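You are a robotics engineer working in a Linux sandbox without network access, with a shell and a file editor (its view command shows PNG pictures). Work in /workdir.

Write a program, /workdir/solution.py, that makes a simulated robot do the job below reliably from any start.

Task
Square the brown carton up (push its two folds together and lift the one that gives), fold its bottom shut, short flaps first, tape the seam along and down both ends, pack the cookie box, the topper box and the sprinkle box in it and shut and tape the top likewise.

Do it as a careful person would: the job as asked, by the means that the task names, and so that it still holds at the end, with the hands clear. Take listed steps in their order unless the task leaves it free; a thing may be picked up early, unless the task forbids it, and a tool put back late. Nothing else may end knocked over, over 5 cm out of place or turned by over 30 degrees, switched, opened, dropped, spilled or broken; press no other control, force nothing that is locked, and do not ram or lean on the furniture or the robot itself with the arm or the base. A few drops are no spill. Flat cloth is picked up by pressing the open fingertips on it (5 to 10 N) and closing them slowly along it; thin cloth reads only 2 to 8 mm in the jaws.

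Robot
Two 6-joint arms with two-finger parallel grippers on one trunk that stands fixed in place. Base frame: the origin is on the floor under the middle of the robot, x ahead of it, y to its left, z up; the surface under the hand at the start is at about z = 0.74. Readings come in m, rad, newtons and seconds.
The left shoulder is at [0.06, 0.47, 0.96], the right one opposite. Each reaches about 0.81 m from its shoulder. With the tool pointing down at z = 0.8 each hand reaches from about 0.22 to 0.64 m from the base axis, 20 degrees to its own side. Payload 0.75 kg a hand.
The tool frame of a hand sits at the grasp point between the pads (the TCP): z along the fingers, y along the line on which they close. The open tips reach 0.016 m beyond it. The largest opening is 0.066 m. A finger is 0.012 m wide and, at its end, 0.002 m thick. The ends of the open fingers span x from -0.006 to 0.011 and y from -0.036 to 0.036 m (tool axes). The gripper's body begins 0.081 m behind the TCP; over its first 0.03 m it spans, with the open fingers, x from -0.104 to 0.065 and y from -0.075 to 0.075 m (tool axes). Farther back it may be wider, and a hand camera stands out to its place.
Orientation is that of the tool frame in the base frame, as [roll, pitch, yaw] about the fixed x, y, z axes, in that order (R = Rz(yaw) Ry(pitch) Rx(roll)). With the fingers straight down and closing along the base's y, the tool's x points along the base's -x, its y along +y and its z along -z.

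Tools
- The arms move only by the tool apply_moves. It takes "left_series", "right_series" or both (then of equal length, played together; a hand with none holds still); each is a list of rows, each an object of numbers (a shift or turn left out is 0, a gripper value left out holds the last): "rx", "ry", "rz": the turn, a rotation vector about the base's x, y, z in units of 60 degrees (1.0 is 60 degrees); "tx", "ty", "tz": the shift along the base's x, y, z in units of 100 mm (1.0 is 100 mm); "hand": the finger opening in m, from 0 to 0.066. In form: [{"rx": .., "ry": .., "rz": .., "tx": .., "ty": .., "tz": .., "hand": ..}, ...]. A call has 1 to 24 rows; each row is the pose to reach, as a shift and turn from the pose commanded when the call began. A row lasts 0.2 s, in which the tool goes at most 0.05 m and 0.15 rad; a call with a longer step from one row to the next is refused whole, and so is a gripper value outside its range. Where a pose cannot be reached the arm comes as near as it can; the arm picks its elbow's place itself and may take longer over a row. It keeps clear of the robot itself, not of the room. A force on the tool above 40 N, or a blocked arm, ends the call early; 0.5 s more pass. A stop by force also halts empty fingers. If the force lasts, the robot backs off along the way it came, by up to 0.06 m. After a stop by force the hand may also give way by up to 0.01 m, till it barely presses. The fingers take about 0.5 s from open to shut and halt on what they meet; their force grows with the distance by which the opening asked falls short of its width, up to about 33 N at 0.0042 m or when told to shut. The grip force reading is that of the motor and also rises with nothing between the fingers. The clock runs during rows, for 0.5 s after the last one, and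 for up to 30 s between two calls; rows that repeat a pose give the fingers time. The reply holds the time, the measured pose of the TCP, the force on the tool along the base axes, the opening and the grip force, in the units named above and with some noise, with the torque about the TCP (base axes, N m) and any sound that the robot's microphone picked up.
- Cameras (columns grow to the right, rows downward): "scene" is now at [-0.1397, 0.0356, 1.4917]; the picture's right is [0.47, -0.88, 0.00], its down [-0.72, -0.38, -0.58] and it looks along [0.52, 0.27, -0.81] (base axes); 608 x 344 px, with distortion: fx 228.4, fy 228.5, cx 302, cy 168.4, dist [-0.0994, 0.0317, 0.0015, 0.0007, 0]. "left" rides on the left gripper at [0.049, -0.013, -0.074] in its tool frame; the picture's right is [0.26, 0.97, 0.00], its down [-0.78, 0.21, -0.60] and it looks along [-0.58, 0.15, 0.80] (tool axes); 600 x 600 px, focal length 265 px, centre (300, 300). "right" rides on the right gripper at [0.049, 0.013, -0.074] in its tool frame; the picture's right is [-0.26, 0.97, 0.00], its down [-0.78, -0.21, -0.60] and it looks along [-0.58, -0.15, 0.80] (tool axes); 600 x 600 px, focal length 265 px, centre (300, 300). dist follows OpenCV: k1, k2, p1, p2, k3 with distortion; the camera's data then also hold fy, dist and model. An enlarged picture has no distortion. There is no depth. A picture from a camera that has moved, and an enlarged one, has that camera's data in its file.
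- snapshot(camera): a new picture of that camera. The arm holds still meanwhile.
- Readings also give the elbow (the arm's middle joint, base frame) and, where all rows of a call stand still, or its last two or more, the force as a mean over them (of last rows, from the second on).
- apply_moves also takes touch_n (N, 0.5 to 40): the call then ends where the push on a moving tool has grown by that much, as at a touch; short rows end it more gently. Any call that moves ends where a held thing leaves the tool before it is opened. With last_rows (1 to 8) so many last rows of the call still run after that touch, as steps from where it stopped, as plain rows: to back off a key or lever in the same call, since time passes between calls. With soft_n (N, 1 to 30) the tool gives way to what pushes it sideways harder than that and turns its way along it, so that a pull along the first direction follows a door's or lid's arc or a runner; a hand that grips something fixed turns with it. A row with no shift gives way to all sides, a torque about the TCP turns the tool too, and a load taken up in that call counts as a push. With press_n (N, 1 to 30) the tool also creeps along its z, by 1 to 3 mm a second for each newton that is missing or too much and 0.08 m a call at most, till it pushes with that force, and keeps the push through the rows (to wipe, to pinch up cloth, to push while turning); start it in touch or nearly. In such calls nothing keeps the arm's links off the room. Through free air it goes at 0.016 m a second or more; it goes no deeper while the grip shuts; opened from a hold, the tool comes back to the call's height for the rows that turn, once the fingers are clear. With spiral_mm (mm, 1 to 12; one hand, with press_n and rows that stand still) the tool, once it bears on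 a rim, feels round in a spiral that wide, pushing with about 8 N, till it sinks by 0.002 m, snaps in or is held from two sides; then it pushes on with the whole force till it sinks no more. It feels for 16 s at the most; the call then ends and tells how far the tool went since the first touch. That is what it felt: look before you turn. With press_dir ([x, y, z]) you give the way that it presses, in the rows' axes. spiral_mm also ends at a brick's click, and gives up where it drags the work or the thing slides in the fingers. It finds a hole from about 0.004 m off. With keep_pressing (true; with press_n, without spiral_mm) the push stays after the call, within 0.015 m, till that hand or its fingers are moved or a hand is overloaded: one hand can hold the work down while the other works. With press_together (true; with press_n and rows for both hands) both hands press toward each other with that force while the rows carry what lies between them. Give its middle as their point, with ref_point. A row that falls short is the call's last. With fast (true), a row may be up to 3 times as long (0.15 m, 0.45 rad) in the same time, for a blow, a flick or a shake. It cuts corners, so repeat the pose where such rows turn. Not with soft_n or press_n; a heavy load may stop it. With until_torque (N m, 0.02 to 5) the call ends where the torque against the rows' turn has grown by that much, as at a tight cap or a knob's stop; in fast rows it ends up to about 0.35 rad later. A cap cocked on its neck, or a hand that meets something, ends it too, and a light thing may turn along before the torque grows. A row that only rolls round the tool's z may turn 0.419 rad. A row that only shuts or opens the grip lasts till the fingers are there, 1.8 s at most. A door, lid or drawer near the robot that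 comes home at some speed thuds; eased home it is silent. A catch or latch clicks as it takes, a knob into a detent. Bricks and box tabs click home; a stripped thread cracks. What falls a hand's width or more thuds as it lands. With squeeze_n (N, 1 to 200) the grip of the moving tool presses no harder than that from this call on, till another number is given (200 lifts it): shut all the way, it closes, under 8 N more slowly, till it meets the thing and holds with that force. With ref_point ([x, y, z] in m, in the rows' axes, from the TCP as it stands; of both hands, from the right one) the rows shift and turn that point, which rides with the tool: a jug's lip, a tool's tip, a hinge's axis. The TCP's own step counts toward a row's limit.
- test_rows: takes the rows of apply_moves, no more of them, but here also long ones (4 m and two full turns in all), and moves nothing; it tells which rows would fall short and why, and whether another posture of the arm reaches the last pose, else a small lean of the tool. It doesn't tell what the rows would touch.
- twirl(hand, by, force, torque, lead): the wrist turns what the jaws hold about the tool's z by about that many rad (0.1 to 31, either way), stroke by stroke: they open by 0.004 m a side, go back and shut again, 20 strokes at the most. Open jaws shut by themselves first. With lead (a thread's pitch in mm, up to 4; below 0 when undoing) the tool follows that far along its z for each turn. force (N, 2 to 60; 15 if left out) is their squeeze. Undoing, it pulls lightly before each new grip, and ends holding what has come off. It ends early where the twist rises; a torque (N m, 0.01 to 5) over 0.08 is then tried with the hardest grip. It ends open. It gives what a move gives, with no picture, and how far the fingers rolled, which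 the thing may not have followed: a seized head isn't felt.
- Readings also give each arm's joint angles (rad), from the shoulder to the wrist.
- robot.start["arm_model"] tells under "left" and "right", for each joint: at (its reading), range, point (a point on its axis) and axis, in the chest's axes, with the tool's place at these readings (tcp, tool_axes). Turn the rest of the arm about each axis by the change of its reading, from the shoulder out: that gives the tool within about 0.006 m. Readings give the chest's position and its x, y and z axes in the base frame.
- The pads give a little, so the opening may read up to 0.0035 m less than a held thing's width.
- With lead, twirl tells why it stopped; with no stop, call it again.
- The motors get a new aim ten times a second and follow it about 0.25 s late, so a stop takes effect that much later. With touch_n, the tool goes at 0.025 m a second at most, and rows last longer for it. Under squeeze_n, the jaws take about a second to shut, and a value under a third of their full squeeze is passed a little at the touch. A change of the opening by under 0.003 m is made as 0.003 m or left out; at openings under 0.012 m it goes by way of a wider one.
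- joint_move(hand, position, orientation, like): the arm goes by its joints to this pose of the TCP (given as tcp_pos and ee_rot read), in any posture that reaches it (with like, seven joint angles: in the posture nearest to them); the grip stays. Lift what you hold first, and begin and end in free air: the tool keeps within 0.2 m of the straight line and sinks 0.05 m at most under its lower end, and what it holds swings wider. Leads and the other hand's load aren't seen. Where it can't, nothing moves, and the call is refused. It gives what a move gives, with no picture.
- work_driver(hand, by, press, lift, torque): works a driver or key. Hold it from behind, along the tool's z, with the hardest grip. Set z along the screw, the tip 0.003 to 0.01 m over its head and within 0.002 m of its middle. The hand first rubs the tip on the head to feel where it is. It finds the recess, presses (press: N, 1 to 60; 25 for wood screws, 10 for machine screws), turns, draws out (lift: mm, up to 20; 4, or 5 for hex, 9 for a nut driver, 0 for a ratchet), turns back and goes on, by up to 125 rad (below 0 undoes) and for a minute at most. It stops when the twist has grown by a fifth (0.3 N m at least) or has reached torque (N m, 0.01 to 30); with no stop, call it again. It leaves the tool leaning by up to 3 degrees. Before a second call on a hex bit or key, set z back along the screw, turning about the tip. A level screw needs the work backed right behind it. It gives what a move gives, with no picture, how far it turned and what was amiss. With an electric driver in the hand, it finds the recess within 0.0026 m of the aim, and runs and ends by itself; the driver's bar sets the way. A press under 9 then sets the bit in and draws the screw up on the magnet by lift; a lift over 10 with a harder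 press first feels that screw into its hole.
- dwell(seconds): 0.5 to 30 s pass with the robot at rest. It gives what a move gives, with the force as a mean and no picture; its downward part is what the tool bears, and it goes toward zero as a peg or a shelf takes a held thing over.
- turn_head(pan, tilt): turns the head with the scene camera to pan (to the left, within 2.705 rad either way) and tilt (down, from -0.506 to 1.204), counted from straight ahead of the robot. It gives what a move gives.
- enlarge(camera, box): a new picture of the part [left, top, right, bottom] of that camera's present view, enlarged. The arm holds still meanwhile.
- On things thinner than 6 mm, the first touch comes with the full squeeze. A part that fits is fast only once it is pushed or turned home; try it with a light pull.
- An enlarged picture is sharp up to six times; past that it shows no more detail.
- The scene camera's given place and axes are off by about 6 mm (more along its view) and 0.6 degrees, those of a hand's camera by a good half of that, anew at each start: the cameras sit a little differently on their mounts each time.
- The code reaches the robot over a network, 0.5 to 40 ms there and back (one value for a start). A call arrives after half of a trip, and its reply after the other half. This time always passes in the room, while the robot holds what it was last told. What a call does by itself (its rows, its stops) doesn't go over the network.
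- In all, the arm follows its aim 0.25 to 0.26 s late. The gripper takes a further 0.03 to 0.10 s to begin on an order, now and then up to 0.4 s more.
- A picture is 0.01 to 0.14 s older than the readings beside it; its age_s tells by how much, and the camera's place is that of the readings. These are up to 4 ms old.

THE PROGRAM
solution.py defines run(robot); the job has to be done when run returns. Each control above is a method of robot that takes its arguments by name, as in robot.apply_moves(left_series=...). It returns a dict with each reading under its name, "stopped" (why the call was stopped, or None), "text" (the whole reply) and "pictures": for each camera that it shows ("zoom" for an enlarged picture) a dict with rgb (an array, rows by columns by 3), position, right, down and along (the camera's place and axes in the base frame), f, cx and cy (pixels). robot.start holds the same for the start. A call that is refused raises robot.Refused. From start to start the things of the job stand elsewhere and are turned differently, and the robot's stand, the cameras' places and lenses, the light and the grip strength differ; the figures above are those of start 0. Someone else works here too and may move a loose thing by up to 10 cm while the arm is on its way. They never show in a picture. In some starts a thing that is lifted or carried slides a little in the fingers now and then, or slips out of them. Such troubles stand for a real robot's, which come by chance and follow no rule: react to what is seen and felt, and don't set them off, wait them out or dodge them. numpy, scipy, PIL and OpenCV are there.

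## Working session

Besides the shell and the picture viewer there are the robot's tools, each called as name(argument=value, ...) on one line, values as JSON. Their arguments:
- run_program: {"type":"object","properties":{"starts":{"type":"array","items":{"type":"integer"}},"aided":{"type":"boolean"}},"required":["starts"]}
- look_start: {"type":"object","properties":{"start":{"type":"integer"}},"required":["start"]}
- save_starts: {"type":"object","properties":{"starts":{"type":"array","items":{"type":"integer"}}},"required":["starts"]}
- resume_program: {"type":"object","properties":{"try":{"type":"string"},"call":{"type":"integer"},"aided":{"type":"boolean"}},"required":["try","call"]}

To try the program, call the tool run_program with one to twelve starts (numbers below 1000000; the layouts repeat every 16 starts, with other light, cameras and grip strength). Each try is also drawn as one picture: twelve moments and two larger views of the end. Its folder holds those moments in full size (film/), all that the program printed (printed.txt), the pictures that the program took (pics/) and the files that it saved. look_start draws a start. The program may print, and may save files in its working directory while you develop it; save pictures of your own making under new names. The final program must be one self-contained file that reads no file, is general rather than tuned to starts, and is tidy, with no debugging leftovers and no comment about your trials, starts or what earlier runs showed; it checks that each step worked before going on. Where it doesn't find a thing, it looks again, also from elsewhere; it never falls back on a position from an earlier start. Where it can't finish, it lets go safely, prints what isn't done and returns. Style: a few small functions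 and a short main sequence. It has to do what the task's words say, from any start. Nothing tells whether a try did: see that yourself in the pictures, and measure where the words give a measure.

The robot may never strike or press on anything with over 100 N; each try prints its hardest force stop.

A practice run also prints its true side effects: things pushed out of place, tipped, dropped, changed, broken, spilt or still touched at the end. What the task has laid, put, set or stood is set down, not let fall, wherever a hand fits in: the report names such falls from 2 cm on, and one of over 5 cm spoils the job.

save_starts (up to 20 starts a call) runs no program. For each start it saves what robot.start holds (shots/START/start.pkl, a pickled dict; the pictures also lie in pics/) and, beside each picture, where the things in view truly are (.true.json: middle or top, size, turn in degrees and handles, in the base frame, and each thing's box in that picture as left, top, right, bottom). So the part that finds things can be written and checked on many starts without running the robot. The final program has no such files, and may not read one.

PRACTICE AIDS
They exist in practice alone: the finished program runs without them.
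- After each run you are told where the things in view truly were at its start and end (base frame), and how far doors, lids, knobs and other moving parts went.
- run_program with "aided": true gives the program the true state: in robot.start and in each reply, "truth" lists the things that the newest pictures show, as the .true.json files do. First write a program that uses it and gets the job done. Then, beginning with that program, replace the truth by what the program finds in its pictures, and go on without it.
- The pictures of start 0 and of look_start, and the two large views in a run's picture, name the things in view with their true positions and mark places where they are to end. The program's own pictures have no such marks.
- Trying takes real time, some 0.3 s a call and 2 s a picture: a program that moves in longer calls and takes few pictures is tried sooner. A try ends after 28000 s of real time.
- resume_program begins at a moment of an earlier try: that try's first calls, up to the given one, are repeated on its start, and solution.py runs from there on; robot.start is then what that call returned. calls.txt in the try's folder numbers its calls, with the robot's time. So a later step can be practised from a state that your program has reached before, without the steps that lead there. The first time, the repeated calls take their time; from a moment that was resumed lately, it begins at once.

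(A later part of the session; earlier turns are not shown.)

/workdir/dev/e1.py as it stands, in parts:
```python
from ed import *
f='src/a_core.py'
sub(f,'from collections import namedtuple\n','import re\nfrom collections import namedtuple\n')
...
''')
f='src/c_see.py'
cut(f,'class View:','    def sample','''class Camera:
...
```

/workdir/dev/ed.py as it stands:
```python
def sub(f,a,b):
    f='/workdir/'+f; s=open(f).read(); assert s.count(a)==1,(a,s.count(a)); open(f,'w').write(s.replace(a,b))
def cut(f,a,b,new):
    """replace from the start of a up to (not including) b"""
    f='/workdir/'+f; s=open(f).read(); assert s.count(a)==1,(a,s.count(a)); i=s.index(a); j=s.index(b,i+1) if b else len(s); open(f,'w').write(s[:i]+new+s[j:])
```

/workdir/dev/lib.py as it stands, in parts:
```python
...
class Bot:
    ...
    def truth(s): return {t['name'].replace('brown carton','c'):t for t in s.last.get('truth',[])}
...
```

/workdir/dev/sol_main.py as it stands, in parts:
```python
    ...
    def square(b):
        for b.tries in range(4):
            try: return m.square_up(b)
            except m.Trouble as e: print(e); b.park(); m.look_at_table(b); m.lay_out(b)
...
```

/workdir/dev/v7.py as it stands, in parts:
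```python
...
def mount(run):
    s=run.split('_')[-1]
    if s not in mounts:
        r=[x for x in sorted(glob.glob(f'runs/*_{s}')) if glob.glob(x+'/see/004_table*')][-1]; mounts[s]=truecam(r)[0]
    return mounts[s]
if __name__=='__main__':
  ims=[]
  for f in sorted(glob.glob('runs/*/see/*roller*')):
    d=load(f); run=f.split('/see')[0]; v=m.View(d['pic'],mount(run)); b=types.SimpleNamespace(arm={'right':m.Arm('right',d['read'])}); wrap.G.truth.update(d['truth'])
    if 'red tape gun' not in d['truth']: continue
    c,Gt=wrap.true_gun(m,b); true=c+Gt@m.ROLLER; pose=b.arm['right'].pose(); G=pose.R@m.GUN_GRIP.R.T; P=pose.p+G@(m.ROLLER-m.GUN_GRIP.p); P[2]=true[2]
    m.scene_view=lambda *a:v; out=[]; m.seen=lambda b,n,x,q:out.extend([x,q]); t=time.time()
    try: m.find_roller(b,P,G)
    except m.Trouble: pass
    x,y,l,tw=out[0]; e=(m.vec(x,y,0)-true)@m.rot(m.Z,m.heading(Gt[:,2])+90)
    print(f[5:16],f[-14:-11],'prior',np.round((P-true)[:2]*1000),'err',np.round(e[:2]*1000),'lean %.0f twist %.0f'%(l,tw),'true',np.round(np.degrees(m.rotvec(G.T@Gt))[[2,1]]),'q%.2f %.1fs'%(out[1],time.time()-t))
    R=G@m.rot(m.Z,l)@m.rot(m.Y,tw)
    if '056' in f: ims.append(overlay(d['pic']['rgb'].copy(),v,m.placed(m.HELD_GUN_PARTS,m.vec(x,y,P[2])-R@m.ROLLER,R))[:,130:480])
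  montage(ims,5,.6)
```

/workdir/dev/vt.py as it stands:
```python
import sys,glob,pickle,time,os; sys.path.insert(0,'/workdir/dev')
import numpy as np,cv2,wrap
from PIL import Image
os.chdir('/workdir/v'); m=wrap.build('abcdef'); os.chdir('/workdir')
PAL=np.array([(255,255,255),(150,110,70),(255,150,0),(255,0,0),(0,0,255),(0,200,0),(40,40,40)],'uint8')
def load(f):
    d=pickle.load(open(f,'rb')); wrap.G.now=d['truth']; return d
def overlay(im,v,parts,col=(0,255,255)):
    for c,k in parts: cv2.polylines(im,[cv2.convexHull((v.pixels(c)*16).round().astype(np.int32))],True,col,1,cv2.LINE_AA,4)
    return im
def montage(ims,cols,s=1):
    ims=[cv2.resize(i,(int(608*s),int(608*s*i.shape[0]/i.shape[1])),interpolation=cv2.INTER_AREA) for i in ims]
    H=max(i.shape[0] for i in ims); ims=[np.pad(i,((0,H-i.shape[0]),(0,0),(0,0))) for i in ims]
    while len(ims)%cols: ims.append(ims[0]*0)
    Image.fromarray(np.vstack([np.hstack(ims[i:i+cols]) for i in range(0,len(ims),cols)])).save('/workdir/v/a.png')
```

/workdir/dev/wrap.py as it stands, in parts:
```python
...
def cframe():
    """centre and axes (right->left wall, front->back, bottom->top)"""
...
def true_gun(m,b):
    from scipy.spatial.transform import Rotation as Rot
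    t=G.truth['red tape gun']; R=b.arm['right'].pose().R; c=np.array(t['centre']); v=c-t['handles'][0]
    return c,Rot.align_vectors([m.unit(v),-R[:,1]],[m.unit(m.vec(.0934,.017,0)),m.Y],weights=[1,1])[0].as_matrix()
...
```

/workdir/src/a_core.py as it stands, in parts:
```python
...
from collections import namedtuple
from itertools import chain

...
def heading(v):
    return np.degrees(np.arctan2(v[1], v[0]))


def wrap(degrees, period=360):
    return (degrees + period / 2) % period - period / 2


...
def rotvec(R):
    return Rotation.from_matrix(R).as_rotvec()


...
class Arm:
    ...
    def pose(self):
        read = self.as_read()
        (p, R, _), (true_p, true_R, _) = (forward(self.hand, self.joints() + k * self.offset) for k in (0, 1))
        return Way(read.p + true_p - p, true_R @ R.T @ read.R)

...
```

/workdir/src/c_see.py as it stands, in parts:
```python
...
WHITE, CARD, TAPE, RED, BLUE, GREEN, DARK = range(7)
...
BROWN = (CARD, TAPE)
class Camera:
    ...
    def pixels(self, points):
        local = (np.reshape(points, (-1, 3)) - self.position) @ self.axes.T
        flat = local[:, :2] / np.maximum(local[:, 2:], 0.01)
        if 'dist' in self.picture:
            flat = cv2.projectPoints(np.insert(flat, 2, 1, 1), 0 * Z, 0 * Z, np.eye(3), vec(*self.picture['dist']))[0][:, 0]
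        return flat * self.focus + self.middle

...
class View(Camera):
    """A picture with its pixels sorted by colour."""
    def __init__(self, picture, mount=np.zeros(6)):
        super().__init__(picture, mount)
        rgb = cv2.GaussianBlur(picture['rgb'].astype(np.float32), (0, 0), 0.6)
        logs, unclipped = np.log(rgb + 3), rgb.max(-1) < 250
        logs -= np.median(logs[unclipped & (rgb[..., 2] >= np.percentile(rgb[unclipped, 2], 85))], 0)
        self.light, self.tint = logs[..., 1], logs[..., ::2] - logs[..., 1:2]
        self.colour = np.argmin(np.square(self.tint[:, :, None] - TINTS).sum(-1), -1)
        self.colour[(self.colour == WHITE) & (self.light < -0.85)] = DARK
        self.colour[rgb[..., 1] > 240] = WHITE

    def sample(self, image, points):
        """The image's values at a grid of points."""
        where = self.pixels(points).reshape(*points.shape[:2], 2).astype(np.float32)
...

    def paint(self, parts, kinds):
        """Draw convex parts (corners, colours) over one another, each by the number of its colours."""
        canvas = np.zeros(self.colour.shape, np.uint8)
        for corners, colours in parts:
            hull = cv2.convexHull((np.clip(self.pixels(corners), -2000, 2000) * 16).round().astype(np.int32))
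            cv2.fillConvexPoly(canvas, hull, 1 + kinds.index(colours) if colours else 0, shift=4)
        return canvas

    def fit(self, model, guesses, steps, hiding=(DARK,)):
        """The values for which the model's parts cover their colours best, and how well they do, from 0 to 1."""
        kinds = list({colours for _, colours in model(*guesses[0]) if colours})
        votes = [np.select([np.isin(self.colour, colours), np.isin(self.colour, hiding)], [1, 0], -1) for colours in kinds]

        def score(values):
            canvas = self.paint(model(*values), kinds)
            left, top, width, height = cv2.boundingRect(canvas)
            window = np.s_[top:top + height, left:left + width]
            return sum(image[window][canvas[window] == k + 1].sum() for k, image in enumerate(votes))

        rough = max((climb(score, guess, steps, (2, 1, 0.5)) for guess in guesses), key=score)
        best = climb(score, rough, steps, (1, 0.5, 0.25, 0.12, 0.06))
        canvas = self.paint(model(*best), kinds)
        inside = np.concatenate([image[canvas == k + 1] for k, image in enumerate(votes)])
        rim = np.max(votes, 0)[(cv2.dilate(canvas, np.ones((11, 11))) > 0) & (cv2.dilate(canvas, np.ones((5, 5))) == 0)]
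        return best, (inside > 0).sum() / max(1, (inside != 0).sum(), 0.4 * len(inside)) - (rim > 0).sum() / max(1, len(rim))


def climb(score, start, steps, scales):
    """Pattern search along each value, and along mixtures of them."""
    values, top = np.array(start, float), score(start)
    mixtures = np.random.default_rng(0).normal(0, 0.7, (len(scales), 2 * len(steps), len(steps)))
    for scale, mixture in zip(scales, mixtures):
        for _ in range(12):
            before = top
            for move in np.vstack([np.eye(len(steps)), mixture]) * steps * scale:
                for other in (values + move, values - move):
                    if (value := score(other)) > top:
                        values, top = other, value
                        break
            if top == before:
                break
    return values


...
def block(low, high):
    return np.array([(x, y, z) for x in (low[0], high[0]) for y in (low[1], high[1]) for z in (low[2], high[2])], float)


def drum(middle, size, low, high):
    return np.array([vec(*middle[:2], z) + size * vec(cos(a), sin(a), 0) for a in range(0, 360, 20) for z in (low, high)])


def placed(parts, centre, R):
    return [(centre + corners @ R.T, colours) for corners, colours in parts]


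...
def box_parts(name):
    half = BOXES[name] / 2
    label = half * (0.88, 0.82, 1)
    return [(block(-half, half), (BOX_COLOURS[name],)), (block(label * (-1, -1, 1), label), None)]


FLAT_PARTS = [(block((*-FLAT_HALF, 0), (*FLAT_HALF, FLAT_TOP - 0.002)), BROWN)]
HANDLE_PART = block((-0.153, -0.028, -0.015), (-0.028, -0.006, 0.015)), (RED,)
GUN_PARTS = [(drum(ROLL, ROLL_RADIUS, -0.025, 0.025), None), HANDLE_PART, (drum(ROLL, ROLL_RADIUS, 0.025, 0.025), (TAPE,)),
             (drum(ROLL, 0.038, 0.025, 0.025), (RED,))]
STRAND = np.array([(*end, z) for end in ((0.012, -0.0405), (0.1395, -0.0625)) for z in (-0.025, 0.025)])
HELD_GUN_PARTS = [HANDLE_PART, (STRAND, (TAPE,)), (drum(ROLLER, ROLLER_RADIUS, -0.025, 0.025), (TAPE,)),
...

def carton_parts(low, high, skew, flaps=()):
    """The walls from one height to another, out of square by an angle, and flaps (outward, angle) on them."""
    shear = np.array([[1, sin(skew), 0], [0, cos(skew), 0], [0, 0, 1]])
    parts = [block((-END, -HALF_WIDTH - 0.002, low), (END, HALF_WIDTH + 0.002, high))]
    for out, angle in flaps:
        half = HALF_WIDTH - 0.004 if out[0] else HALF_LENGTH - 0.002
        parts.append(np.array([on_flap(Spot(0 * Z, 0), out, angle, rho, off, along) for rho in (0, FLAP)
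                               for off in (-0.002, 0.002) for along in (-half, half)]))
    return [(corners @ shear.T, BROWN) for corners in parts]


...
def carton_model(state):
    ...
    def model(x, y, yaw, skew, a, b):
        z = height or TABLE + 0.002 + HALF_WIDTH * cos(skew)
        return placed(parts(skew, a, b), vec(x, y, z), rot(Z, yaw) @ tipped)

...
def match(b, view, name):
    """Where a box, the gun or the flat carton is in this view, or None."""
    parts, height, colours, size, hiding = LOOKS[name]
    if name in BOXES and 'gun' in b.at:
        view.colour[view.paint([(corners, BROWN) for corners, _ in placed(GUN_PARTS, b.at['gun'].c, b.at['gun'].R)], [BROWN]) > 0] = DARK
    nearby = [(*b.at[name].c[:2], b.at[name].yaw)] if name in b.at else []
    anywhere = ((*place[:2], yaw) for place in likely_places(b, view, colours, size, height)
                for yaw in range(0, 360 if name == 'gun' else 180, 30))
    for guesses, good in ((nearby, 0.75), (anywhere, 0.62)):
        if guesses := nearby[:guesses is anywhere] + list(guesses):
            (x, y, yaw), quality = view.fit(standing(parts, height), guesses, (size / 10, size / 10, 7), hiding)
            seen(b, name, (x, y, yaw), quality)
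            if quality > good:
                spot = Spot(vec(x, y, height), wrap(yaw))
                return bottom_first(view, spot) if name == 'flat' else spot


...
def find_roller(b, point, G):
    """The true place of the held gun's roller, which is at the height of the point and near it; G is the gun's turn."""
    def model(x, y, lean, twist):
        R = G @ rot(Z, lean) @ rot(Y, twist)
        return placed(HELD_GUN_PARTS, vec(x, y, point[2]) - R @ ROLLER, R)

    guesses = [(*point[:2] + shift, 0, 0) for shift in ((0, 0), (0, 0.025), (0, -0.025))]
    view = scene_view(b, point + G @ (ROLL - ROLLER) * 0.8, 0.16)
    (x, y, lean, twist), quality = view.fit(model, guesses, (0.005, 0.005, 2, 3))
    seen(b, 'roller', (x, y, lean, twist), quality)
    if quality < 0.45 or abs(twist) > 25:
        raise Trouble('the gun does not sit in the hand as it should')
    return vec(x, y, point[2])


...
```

View /workdir/v/a.png

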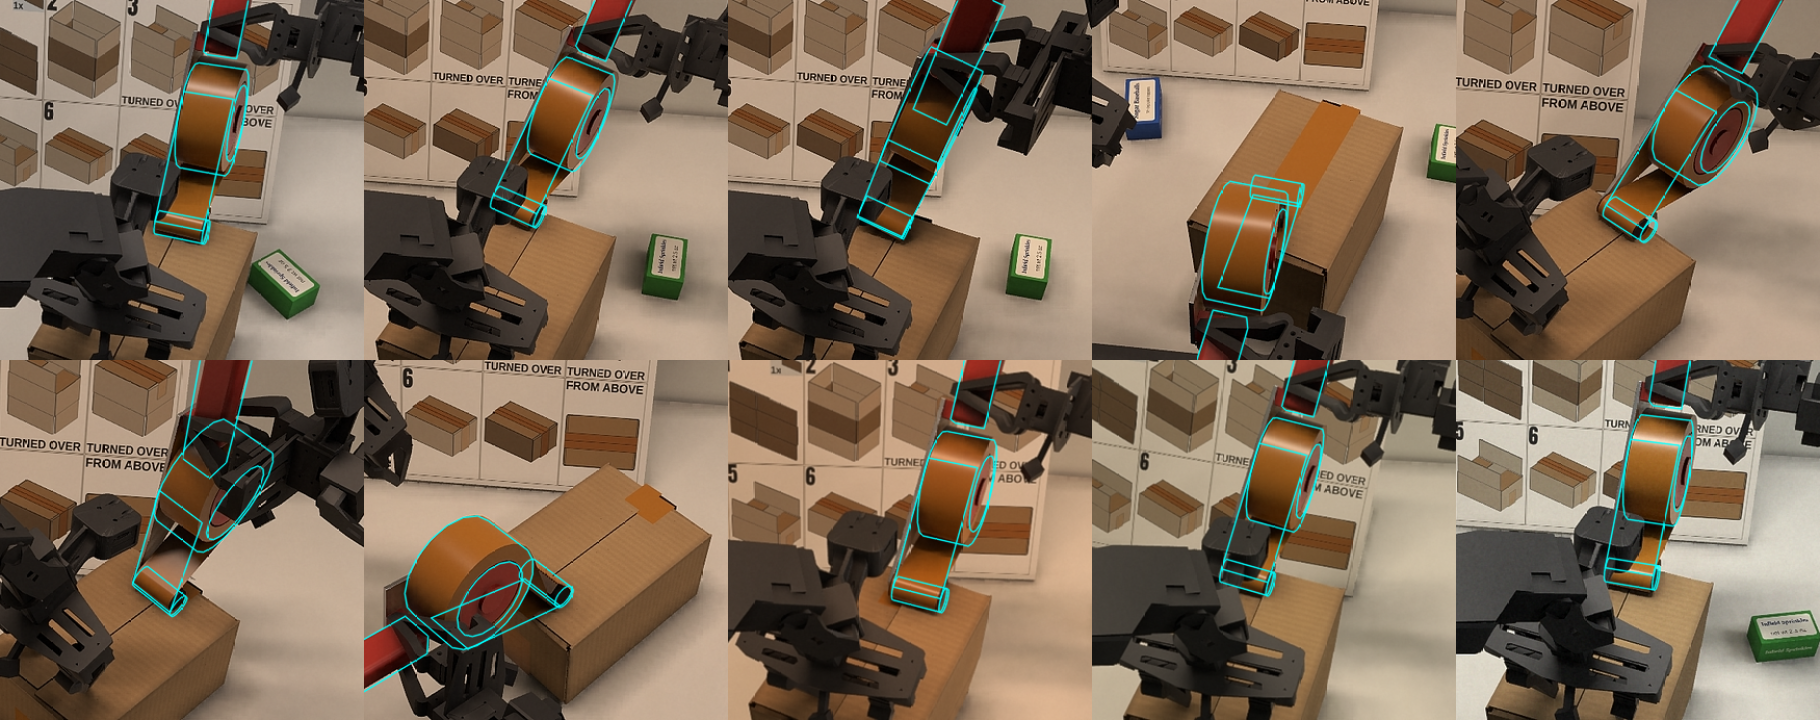

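```bash
cd /workdir/dev; python - <<'E'
from ed import *
f='src/c_see.py'
sub(f,'((0.012, -0.0405), (0.1395, -0.0625))','((0.08, 0.035), (0.131, -0.0565))')
sub('dev/v7.py',"if '056' in f: ims.append(overlay(d['pic']['rgb'].copy(),v,m.placed(m.HELD_GUN_PARTS,m.vec(x,y,P[2])-R@m.ROLLER,R))[:,130:480])",
"""if '056_start13' in f or '055' in f and '267' not in f:
        u=v.pixels(true+Gt@(m.ROLL-m.ROLLER)*.7)[0].astype(int); w=np.s_[max(0,u[1]-120):max(0,u[1]-120)+240,u[0]-100:u[0]+100]
        ims+=[overlay(d['pic']['rgb'].copy(),v,m.placed(m.HELD_GUN_PARTS,c,Gt))[w],PAL[v.colour][w]]""")
sub('dev/v7.py','montage(ims,5,.6)','montage(ims,6,.5)')
E
python v7.py | cut -c1-100 | head -0; python v7.py >/dev/null
```

```text
(no output)
```

View /workdir/v/a.png

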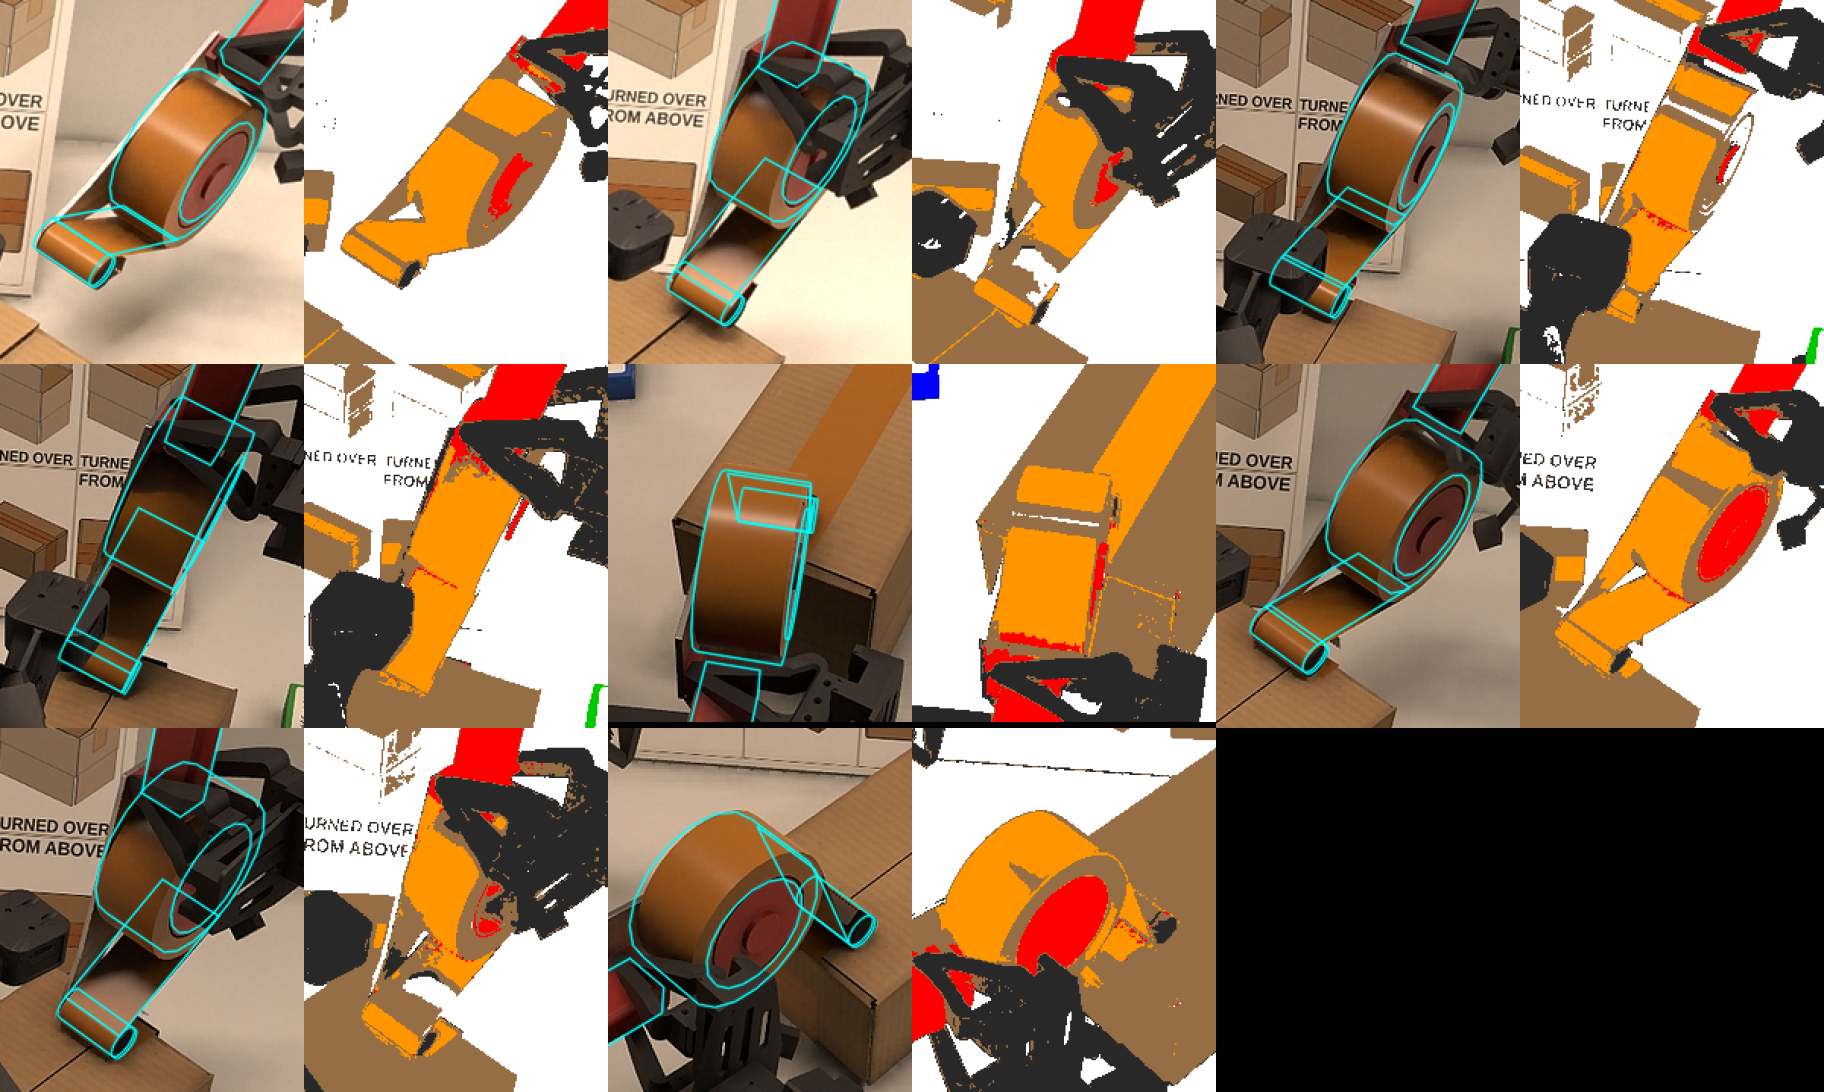

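```bash
cd /workdir/dev; python - <<'E'
from ed import *
f='src/c_see.py'
cut(f,'    def paint','\n\ndef climb','''    def paint(self, parts):
        """Draw convex parts (corners, colours) over one another, each with its number."""
        canvas = np.zeros(self.colour.shape, np.uint8)
        for number, (corners, _) in enumerate(parts, 1):
            hull = cv2.convexHull((np.clip(self.pixels(corners), -2000, 2000) * 16).round().astype(np.int32))
            cv2.fillConvexPoly(canvas, hull, number, shift=4)
        return canvas

    def fit(self, model, guesses, steps, hiding=(DARK,), edges=0, held_back=0):
        """The values for which the model's parts best cover their colours, and how well they do, from 0 to 1.

        `edges` weighs how well their outlines lie on edges, `held_back` how near the values stay to the first guess.
        """
        votes = np.array([np.select([np.isin(self.colour, colours), np.isin(self.colour, hiding)], [1, 0], -1) * bool(colours)
                          for _, colours in [(None, ()), *model(*guesses[0])]], np.int8)

        def cover(canvas, window=np.s_[:, :]):
            return np.take_along_axis(votes[:, window[0], window[1]], canvas[window][None], 0)[0]

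        def score(values):
            canvas = self.paint(model(*values))
            left, top, width, height = cv2.boundingRect(canvas)
            window = np.s_[max(0, top - 1):top + height + 1, max(0, left - 1):left + width + 1]
            total = cover(canvas, window).sum() - np.sum(np.square(np.subtract(values, guesses[0]) / steps) * held_back)
            if edges:
                total += edges * self.edges[window][cv2.morphologyEx(canvas[window], cv2.MORPH_GRADIENT, np.ones((3, 3))) > 0].sum()
            return total

        rough = max((climb(score, guess, steps, (2, 1, 0.5)) for guess in guesses), key=score)
        best = climb(score, rough, steps, (1, 0.5, 0.25, 0.12, 0.06))
        canvas = self.paint(model(*best))
        inside = cover(canvas)[votes.any((1, 2))[canvas]]
        rim = votes.max(0)[(cv2.dilate(canvas, np.ones((11, 11))) > 0) & (cv2.dilate(canvas, np.ones((5, 5))) == 0)]
        return best, (inside > 0).sum() / max(1, (inside != 0).sum(), 0.4 * len(inside)) - rim.sum() / max(1, len(rim))
''')
sub(f,"        self.colour[rgb[..., 1] > 240] = WHITE\n","""        self.colour[rgb[..., 1] > 240] = WHITE
        slope = np.linalg.norm(np.gradient(cv2.GaussianBlur(np.log(rgb + 15), (0, 0), 0.8), axis=(0, 1)), axis=(0, 3))
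        self.edges = (np.tanh(slope / 0.08) - 0.3) * (cv2.erode(np.uint8(self.colour == DARK), np.ones((3, 3))) == 0)
""")
sub(f,"label), None)]","label), ())]")
cut(f,'HANDLE_PART =','\n\n\ndef carton_parts','''HANDLE_PART = block((-0.153, -0.028, -0.02), (-0.028, -0.006, 0.02)), (RED,)
GUN_PARTS = [(drum(ROLL, ROLL_RADIUS, -0.025, 0.025), ()), HANDLE_PART, (drum(ROLL, ROLL_RADIUS, 0.025, 0.025), (TAPE,)),
             (drum(ROLL, 0.038, 0.025, 0.025), (RED,))]
STRAND = np.array([(*end, z) for end in ((0.08, 0.035), (0.131, -0.0565)) for z in (-0.025, 0.025)])
HELD_GUN_PARTS = [HANDLE_PART, (STRAND, (TAPE,)), (drum(ROLLER, ROLLER_RADIUS, -0.025, 0.025), (TAPE,)),
                  (drum(ROLLER, ROLLER_RADIUS, 0.025, 0.025), (DARK, CARD)), (drum(ROLL, ROLL_RADIUS, -0.025, 0.025), (TAPE,)),
                  (drum(ROLL, ROLL_RADIUS, 0.025, 0.025), (CARD, WHITE)), (drum(ROLL, 0.038, 0.025, 0.025), (RED,))]''')
sub(f,"view.paint([(corners, BROWN) for corners, _ in placed(GUN_PARTS, b.at['gun'].c, b.at['gun'].R)], [BROWN])","view.paint(placed(GUN_PARTS, b.at['gun'].c, b.at['gun'].R))")
sub(f,"(0.005, 0.005, 2, 3))","(0.005, 0.005, 2, 3), edges=EDG, held_back=HB)")
sub(f,"for shift in ((0, 0), (0, 0.025), (0, -0.025))]","for shift in np.mgrid[0:3, 0:3].reshape(2, -1).T.__add__(1).__mod__(3).__sub__(1) * 0.015]")
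s=open('v7.py').read()
i=s.index("if __name__")
open('v7.py','w').write(s[:i]+'''if __name__=='__main__':
  cases=[]
  for f in sorted(glob.glob('runs/*/see/*roller*')):
    d=load(f); run=f.split('/see')[0]; v=m.View(d['pic'],mount(run)); b=types.SimpleNamespace(arm={'right':m.Arm('right',d['read'])}); wrap.G.truth.update(d['truth'])
    if 'red tape gun' not in d['truth']: continue
    c,Gt=wrap.true_gun(m,b); true=c+Gt@m.ROLLER; pose=b.arm['right'].pose(); G=pose.R@m.GUN_GRIP.R.T; P=pose.p+G@(m.ROLLER-m.GUN_GRIP.p); P[2]=true[2]
    cases.append((v,true+np.clip(P-true,-.025,.025),G,Gt,true))
  for m.EDG,m.HB in eval(sys.argv[1]):
    E=[];t=time.time()
    for v,P,G,Gt,true in cases:
        m.scene_view=lambda *a:v; out=[]; m.seen=lambda b,n,x,q:out.extend([x,q])
        try: m.find_roller(None,P,G)
        except m.Trouble: pass
        x,y,l,tw=out[0]; e=(m.vec(x,y,0)-true)@m.rot(m.Z,m.heading(Gt[:,2])+90); E.append((*e[:2]*1000,l,tw-np.degrees(m.rotvec(G.T@Gt))[1],out[1]*100))
    print(m.EDG,m.HB,'%.1fs'%((time.time()-t)/len(E))); print(np.round(E).astype(int).T)
''')
E
python v7.py "[(0,(0,0,30,5)),(2,(0,0,30,5)),(5,(0,0,60,10))]"
```

```text
0 (0, 0, 30, 5) 0.5s
[[  2   2   1  -2  11  -1  -6  10  -4 -10 -11  12  -6  -7   4  -6  -3   0]
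 [ -4  -4  -1  -2  -3  -3  -7   1  -5  -3  -2  -7  -4  -2   2  -7  -5  -2]
 [ -5  -4  -1  -3   2  -3  -3   3  -1  -4  -2   3  -3  -3   1  -2  -2  -2]
 [ -1  -1   1   0  -2  -1  -2   0  -2  -1  -1  -3  -1  -1   1  -1  -2  -1]
 [-43 -42 -18 -26 -19 -26 -33 -19 -25 -29 -20 -26 -18 -38 -18 -24 -27 -26]]
2 (0, 0, 30, 5) 0.6s
[[  1   2   1   0   7  -3  -3  15  -5  -7  -8  11  -6  -8   4  -7  -5  -4]
 [ -4  -2   0  -2  -5  -2  -7   1  -3  -1   0   1  -3  -2   2  -8  -6  -3]
 [ -4  -4  -2  -4   0  -3   0   5   1  -2  -3   3  -3  -2   1   0  -1   0]
 [ -2   0   2  -1  -2   0  -2  -1  -1  -1   0   0   0   0   2  -2  -2   0]
 [-44 -42 -18 -26 -20 -27 -34 -18 -25 -28 -20 -24 -18 -39 -18 -25 -27 -27]]
5 (0, 0, 60, 10) 0.6s
[[  1   2   0   0   9   0  -5   2  -5  -9  -9   0  -6  -6   3  -6  -6  -6]
 [ -4  -2  -6  -5  -5  -1  -3  -6  -2  -2  -3  -3  -3  -6   3  -7  -5  -3]
 [ -4  -4  -2  -3   0  -4  -2  -1   1  -1   0  -1  -3   1   1  -1   1   1]
 [ -2   0  -2  -3  -3   0   0  -2   0   0  -1  -2  -1  -2   2  -3  -1   0]
 [-44 -43 -20 -27 -20 -26 -35 -21 -26 -29 -22 -26 -18 -40 -18 -26 -28 -27]]
```

```bash
cd /workdir/dev; python - <<'E'
from ed import *
f='src/c_see.py'
sub(f,"edges=EDG, held_back=HB)","edges=3, held_back=(0, 0, 60, 8))")
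sub(f,"for shift in np.mgrid[0:3, 0:3].reshape(2, -1).T.__add__(1).__mod__(3).__sub__(1) * 0.015]","for shift in product((0, -0.015, 0.015), repeat=2)]")
sub(f,"rim = votes.max(0)[","rim = votes[1][")
sub(f,"- rim.sum() / max","- (rim > 0).sum() / max")
sub('src/a_core.py','import chain','import chain, product')
E
cat > v8.py <<'E'
from v7 import *
from v1 import truth_flat
m.EDG=0
ST={'tube':'tube','open':'open','tucked':'tucked','taped':'bottom shut','on end':'on end','upright':'upright','splayed':'upright','held':None}
ims=[]; rng=np.random.default_rng(1)
for f in sorted(glob.glob('runs/05[156]*/see/*.pkl')+glob.glob('runs/047*/see/*.pkl')):
    tag=f.split('/')[-1][4:-4]
    if tag not in ST: continue
    d=load(f); fr=wrap.cframe()
    if fr is None: continue
    c,R,th=fr; st=ST[tag]
    if st is None or tag=='taped':
        if tag=='held' and (not .05<d['read']['left_grip_width']<.063 or d['read']['right_tcp_pos'][1]>-.39 or d['pic']['f']>1000): continue
        st='bottom shut' if c[2]>.83 else 'top shut'
    run=f.split('/see')[0]; v=m.View(d['pic'],mount(run))
    yaw=m.wrap(m.heading(R[:,0])-90,180) if st=='tube' else m.wrap(m.heading(R[:,1])-90+45,180)-45
    if st=='open' or abs(yaw)>60: yaw=m.wrap(yaw+90,180)-90
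    out=''
    for e in (0,2):
        t=time.time(); sp=40*(tag=='splayed')
        x,q=v.fit(m.carton_model(st),[(*c[:2]+rng.normal(0,.012,2),yaw+5,0,-sp,-sp)],(.01,.01,4,4,8,8),edges=e,held_back=(0,0,0,5,5,5))
        out+=f' | {np.round((x[:2]-c[:2])*1000).astype(int)}{x[2]-yaw:3.0f} sk{x[3]:3.0f} {x[4]:.0f},{x[5]:.0f} q{q:.2f} {time.time()-t:.1f}s'
    if '056' in f or tag in('on end','splayed','upright'): print(f[14:17],st[:8].ljust(8),'%3.0f'%(th-90),out)
    if q<.9: ims.append(overlay(d['pic']['rgb'].copy(),v,m.carton_model(st)(*x)))
print(len(ims)); montage(ims[:8],4,.7)
E
python v8.py | sed 's/\[ */[/g;s/  */ /g'
```

```text
11/ on end 2 | [-2 -1] 2 sk -0 -0,0 q0.97 0.2s | [0 -1] 3 sk 0 -0,-0 q0.96 0.2s
11/ upright 2 | [-3 -1] 0 sk -0 3,0 q0.98 0.6s | [-2 -2] 0 sk 0 3,-2 q0.97 0.6s
11/ upright 0 | [-2 0] 1 sk 0 -42,-51 q0.98 0.5s | [-2 -3] 0 sk -0 -53,-48 q0.97 0.8s
11/ upright 0 | [-2 0] 1 sk 0 -41,-51 q0.96 0.5s | [-2 -2] 1 sk 0 -47,-49 q0.96 0.7s
11/ upright 0 | [-1 0] 1 sk 0 -42,-51 q0.89 0.7s | [-1 -1] 1 sk -0 -42,-51 q0.89 0.6s
11/ upright 2 | [-3 -2] -0 sk 0 -49,-49 q0.89 0.6s | [-2 -2] 0 sk 0 -47,-49 q0.89 0.7s
1/s tube -2 | [0 -2] 1 sk 3 -0,0 q0.98 0.2s | [2 -2] 1 sk 3 0,-0 q0.98 0.3s
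1/s open 2 | [0 -4] 0 sk -1 0,-0 q0.97 0.1s | [2 -4] 1 sk 0 -0,-0 q0.96 0.2s
1/s tucked 0 | [2 -1] -0 sk -1 2,-0 q0.98 0.4s | [-4 -1] -0 sk 1 -3,5 q0.97 0.4s
1/s tucked -3 | [-2 -1] 0 sk 8 0,-2 q0.92 0.4s | [-1 -1] 0 sk 6 1,-2 q0.91 0.4s
1/s bottom s 2 | [-1 -1] 1 sk 2 -0,-0 q0.98 0.2s | [-1 -1] 0 sk 2 0,-0 q0.98 0.2s
13/ tube -2 | [0 -1] 0 sk 4 -0,0 q0.98 0.2s | [2 -1] 0 sk 4 -0,-0 q0.98 0.2s
13/ open -1 | [-3 1] -1 sk -2 -0,-0 q0.91 0.2s | [-2 1] -3 sk -2 -0,-0 q0.91 0.2s
13/ tucked -1 | [-1 -1] -1 sk 1 3,-0 q0.90 0.3s | [3 -1] -0 sk 2 5,-2 q0.91 0.4s
13/ tucked -3 | [-4 1] 0 sk 8 1,-1 q0.91 0.3s | [-2 1] 0 sk 8 2,-2 q0.91 0.4s
13/ bottom s 2 | [-2 2] -0 sk 4 -0,0 q0.98 0.2s | [-2 2] -0 sk 4 0,-0 q0.98 0.2s
13/ bottom s 2 | [-3 0] 1 sk 2 0,-0 q0.98 0.1s | [-3 1] -0 sk 4 0,-0 q0.97 0.2s
13/ bottom s 2 | [-3 1] 0 sk 3 -0,0 q0.98 0.1s | [-3 0] 1 sk 4 -0,-0 q0.98 0.2s
13/ upright 0 | [0 4] 2 sk 0 4,0 q0.96 0.5s | [-1 4] 2 sk -0 4,-2 q0.96 0.5s
13/ upright 0 | [-2 0] 1 sk -0 -49,-45 q0.92 0.6s | [-2 2] 1 sk -0 -47,-46 q0.91 0.6s
13/ upright 0 | [-2 4] 1 sk -0 -41,-48 q0.89 0.6s | [-2 3] 1 sk -0 -43,-48 q0.89 0.8s
13/ upright 0 | [-3 0] 1 sk -0 -51,-45 q0.83 0.6s | [-1 3] 1 sk -0 -43,-48 q0.83 0.7s
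13/ upright 0 | [-2 1] 1 sk -0 -45,-46 q0.83 0.6s | [0 4] 0 sk -0 -39,-50 q0.82 0.8s
13/ top shut 2 | [-4 4] -0 sk -0 -0,-0 q0.95 0.2s | [-7 5] -0 sk -0 0,-0 q0.95 0.2s
13/ top shut 2 | [-3 3] 0 sk 0 0,0 q0.92 0.2s | [-5 5] -0 sk -0 0,0 q0.92 0.1s
13/ top shut 2 | [-2 3] 0 sk 0 0,0 q0.92 0.2s | [-2 2] 1 sk -0 0,-0 q0.92 0.2s
14/ tube -2 | [0 -2] 0 sk 3 -0,0 q0.96 0.2s | [0 -2] 0 sk 3 0,0 q0.96 0.2s
14/ open 1 | [-1 -2] 0 sk 0 -0,-0 q0.96 0.2s | [2 -2] 3 sk 2 0,-0 q0.89 0.2s
14/ tucked 1 | [6 -1] 0 sk -0 6,-5 q0.98 0.3s | [6 0] -0 sk -2 6,-5 q0.98 0.4s
14/ tucked -3 | [0 2] 0 sk 7 2,-5 q0.91 0.4s | [1 1] 0 sk 5 2,-5 q0.90 0.4s
14/ bottom s 2 | [6 4] -1 sk 4 0,0 q0.91 0.1s | [2 0] 1 sk -0 -0,0 q0.94 0.2s
2/s tube -2 | [-1 -3] 0 sk 3 -0,-0 q0.98 0.2s | [0 -3] 0 sk 3 -0,-0 q0.98 0.2s
2/s open 3 | [-2 -2] -1 sk -4 -0,-0 q0.97 0.2s | [1 -2] -1 sk -3 0,0 q0.96 0.2s
2/s tucked 2 | [1 -1] -0 sk -2 3,-2 q0.98 0.4s | [2 -2] 0 sk -2 4,-2 q0.98 0.3s
2/s tucked -3 | [-7 0] 0 sk 11 1,-3 q0.88 0.3s | [1 -2] 0 sk 4 3,20 q0.83 0.4s
2/s bottom s 2 | [-2 -1] 1 sk 3 0,-0 q0.98 0.2s | [-1 -1] 0 sk 4 0,0 q0.98 0.2s
24/ tube -2 | [0 0] -0 sk 3 -0,0 q0.99 0.2s | [0 -1] -0 sk 3 -0,-0 q0.99 0.2s
24/ open -0 | [-1 1] -0 sk -0 0,-0 q0.97 0.1s | [0 1] -0 sk -0 0,-0 q0.97 0.2s
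24/ tucked 0 | [-1 1] -0 sk 0 1,-1 q0.98 0.3s | [0 0] -0 sk 0 2,-1 q0.98 0.4s
24/ tucked -3 | [-4 1] -0 sk 7 0,-1 q0.98 0.4s | [-3 0] 0 sk 6 0,-1 q0.97 0.4s
24/ bottom s 2 | [-3 0] 0 sk 1 0,-0 q0.92 0.1s | [-3 0] 0 sk 2 -0,-0 q0.92 0.2s
7
```

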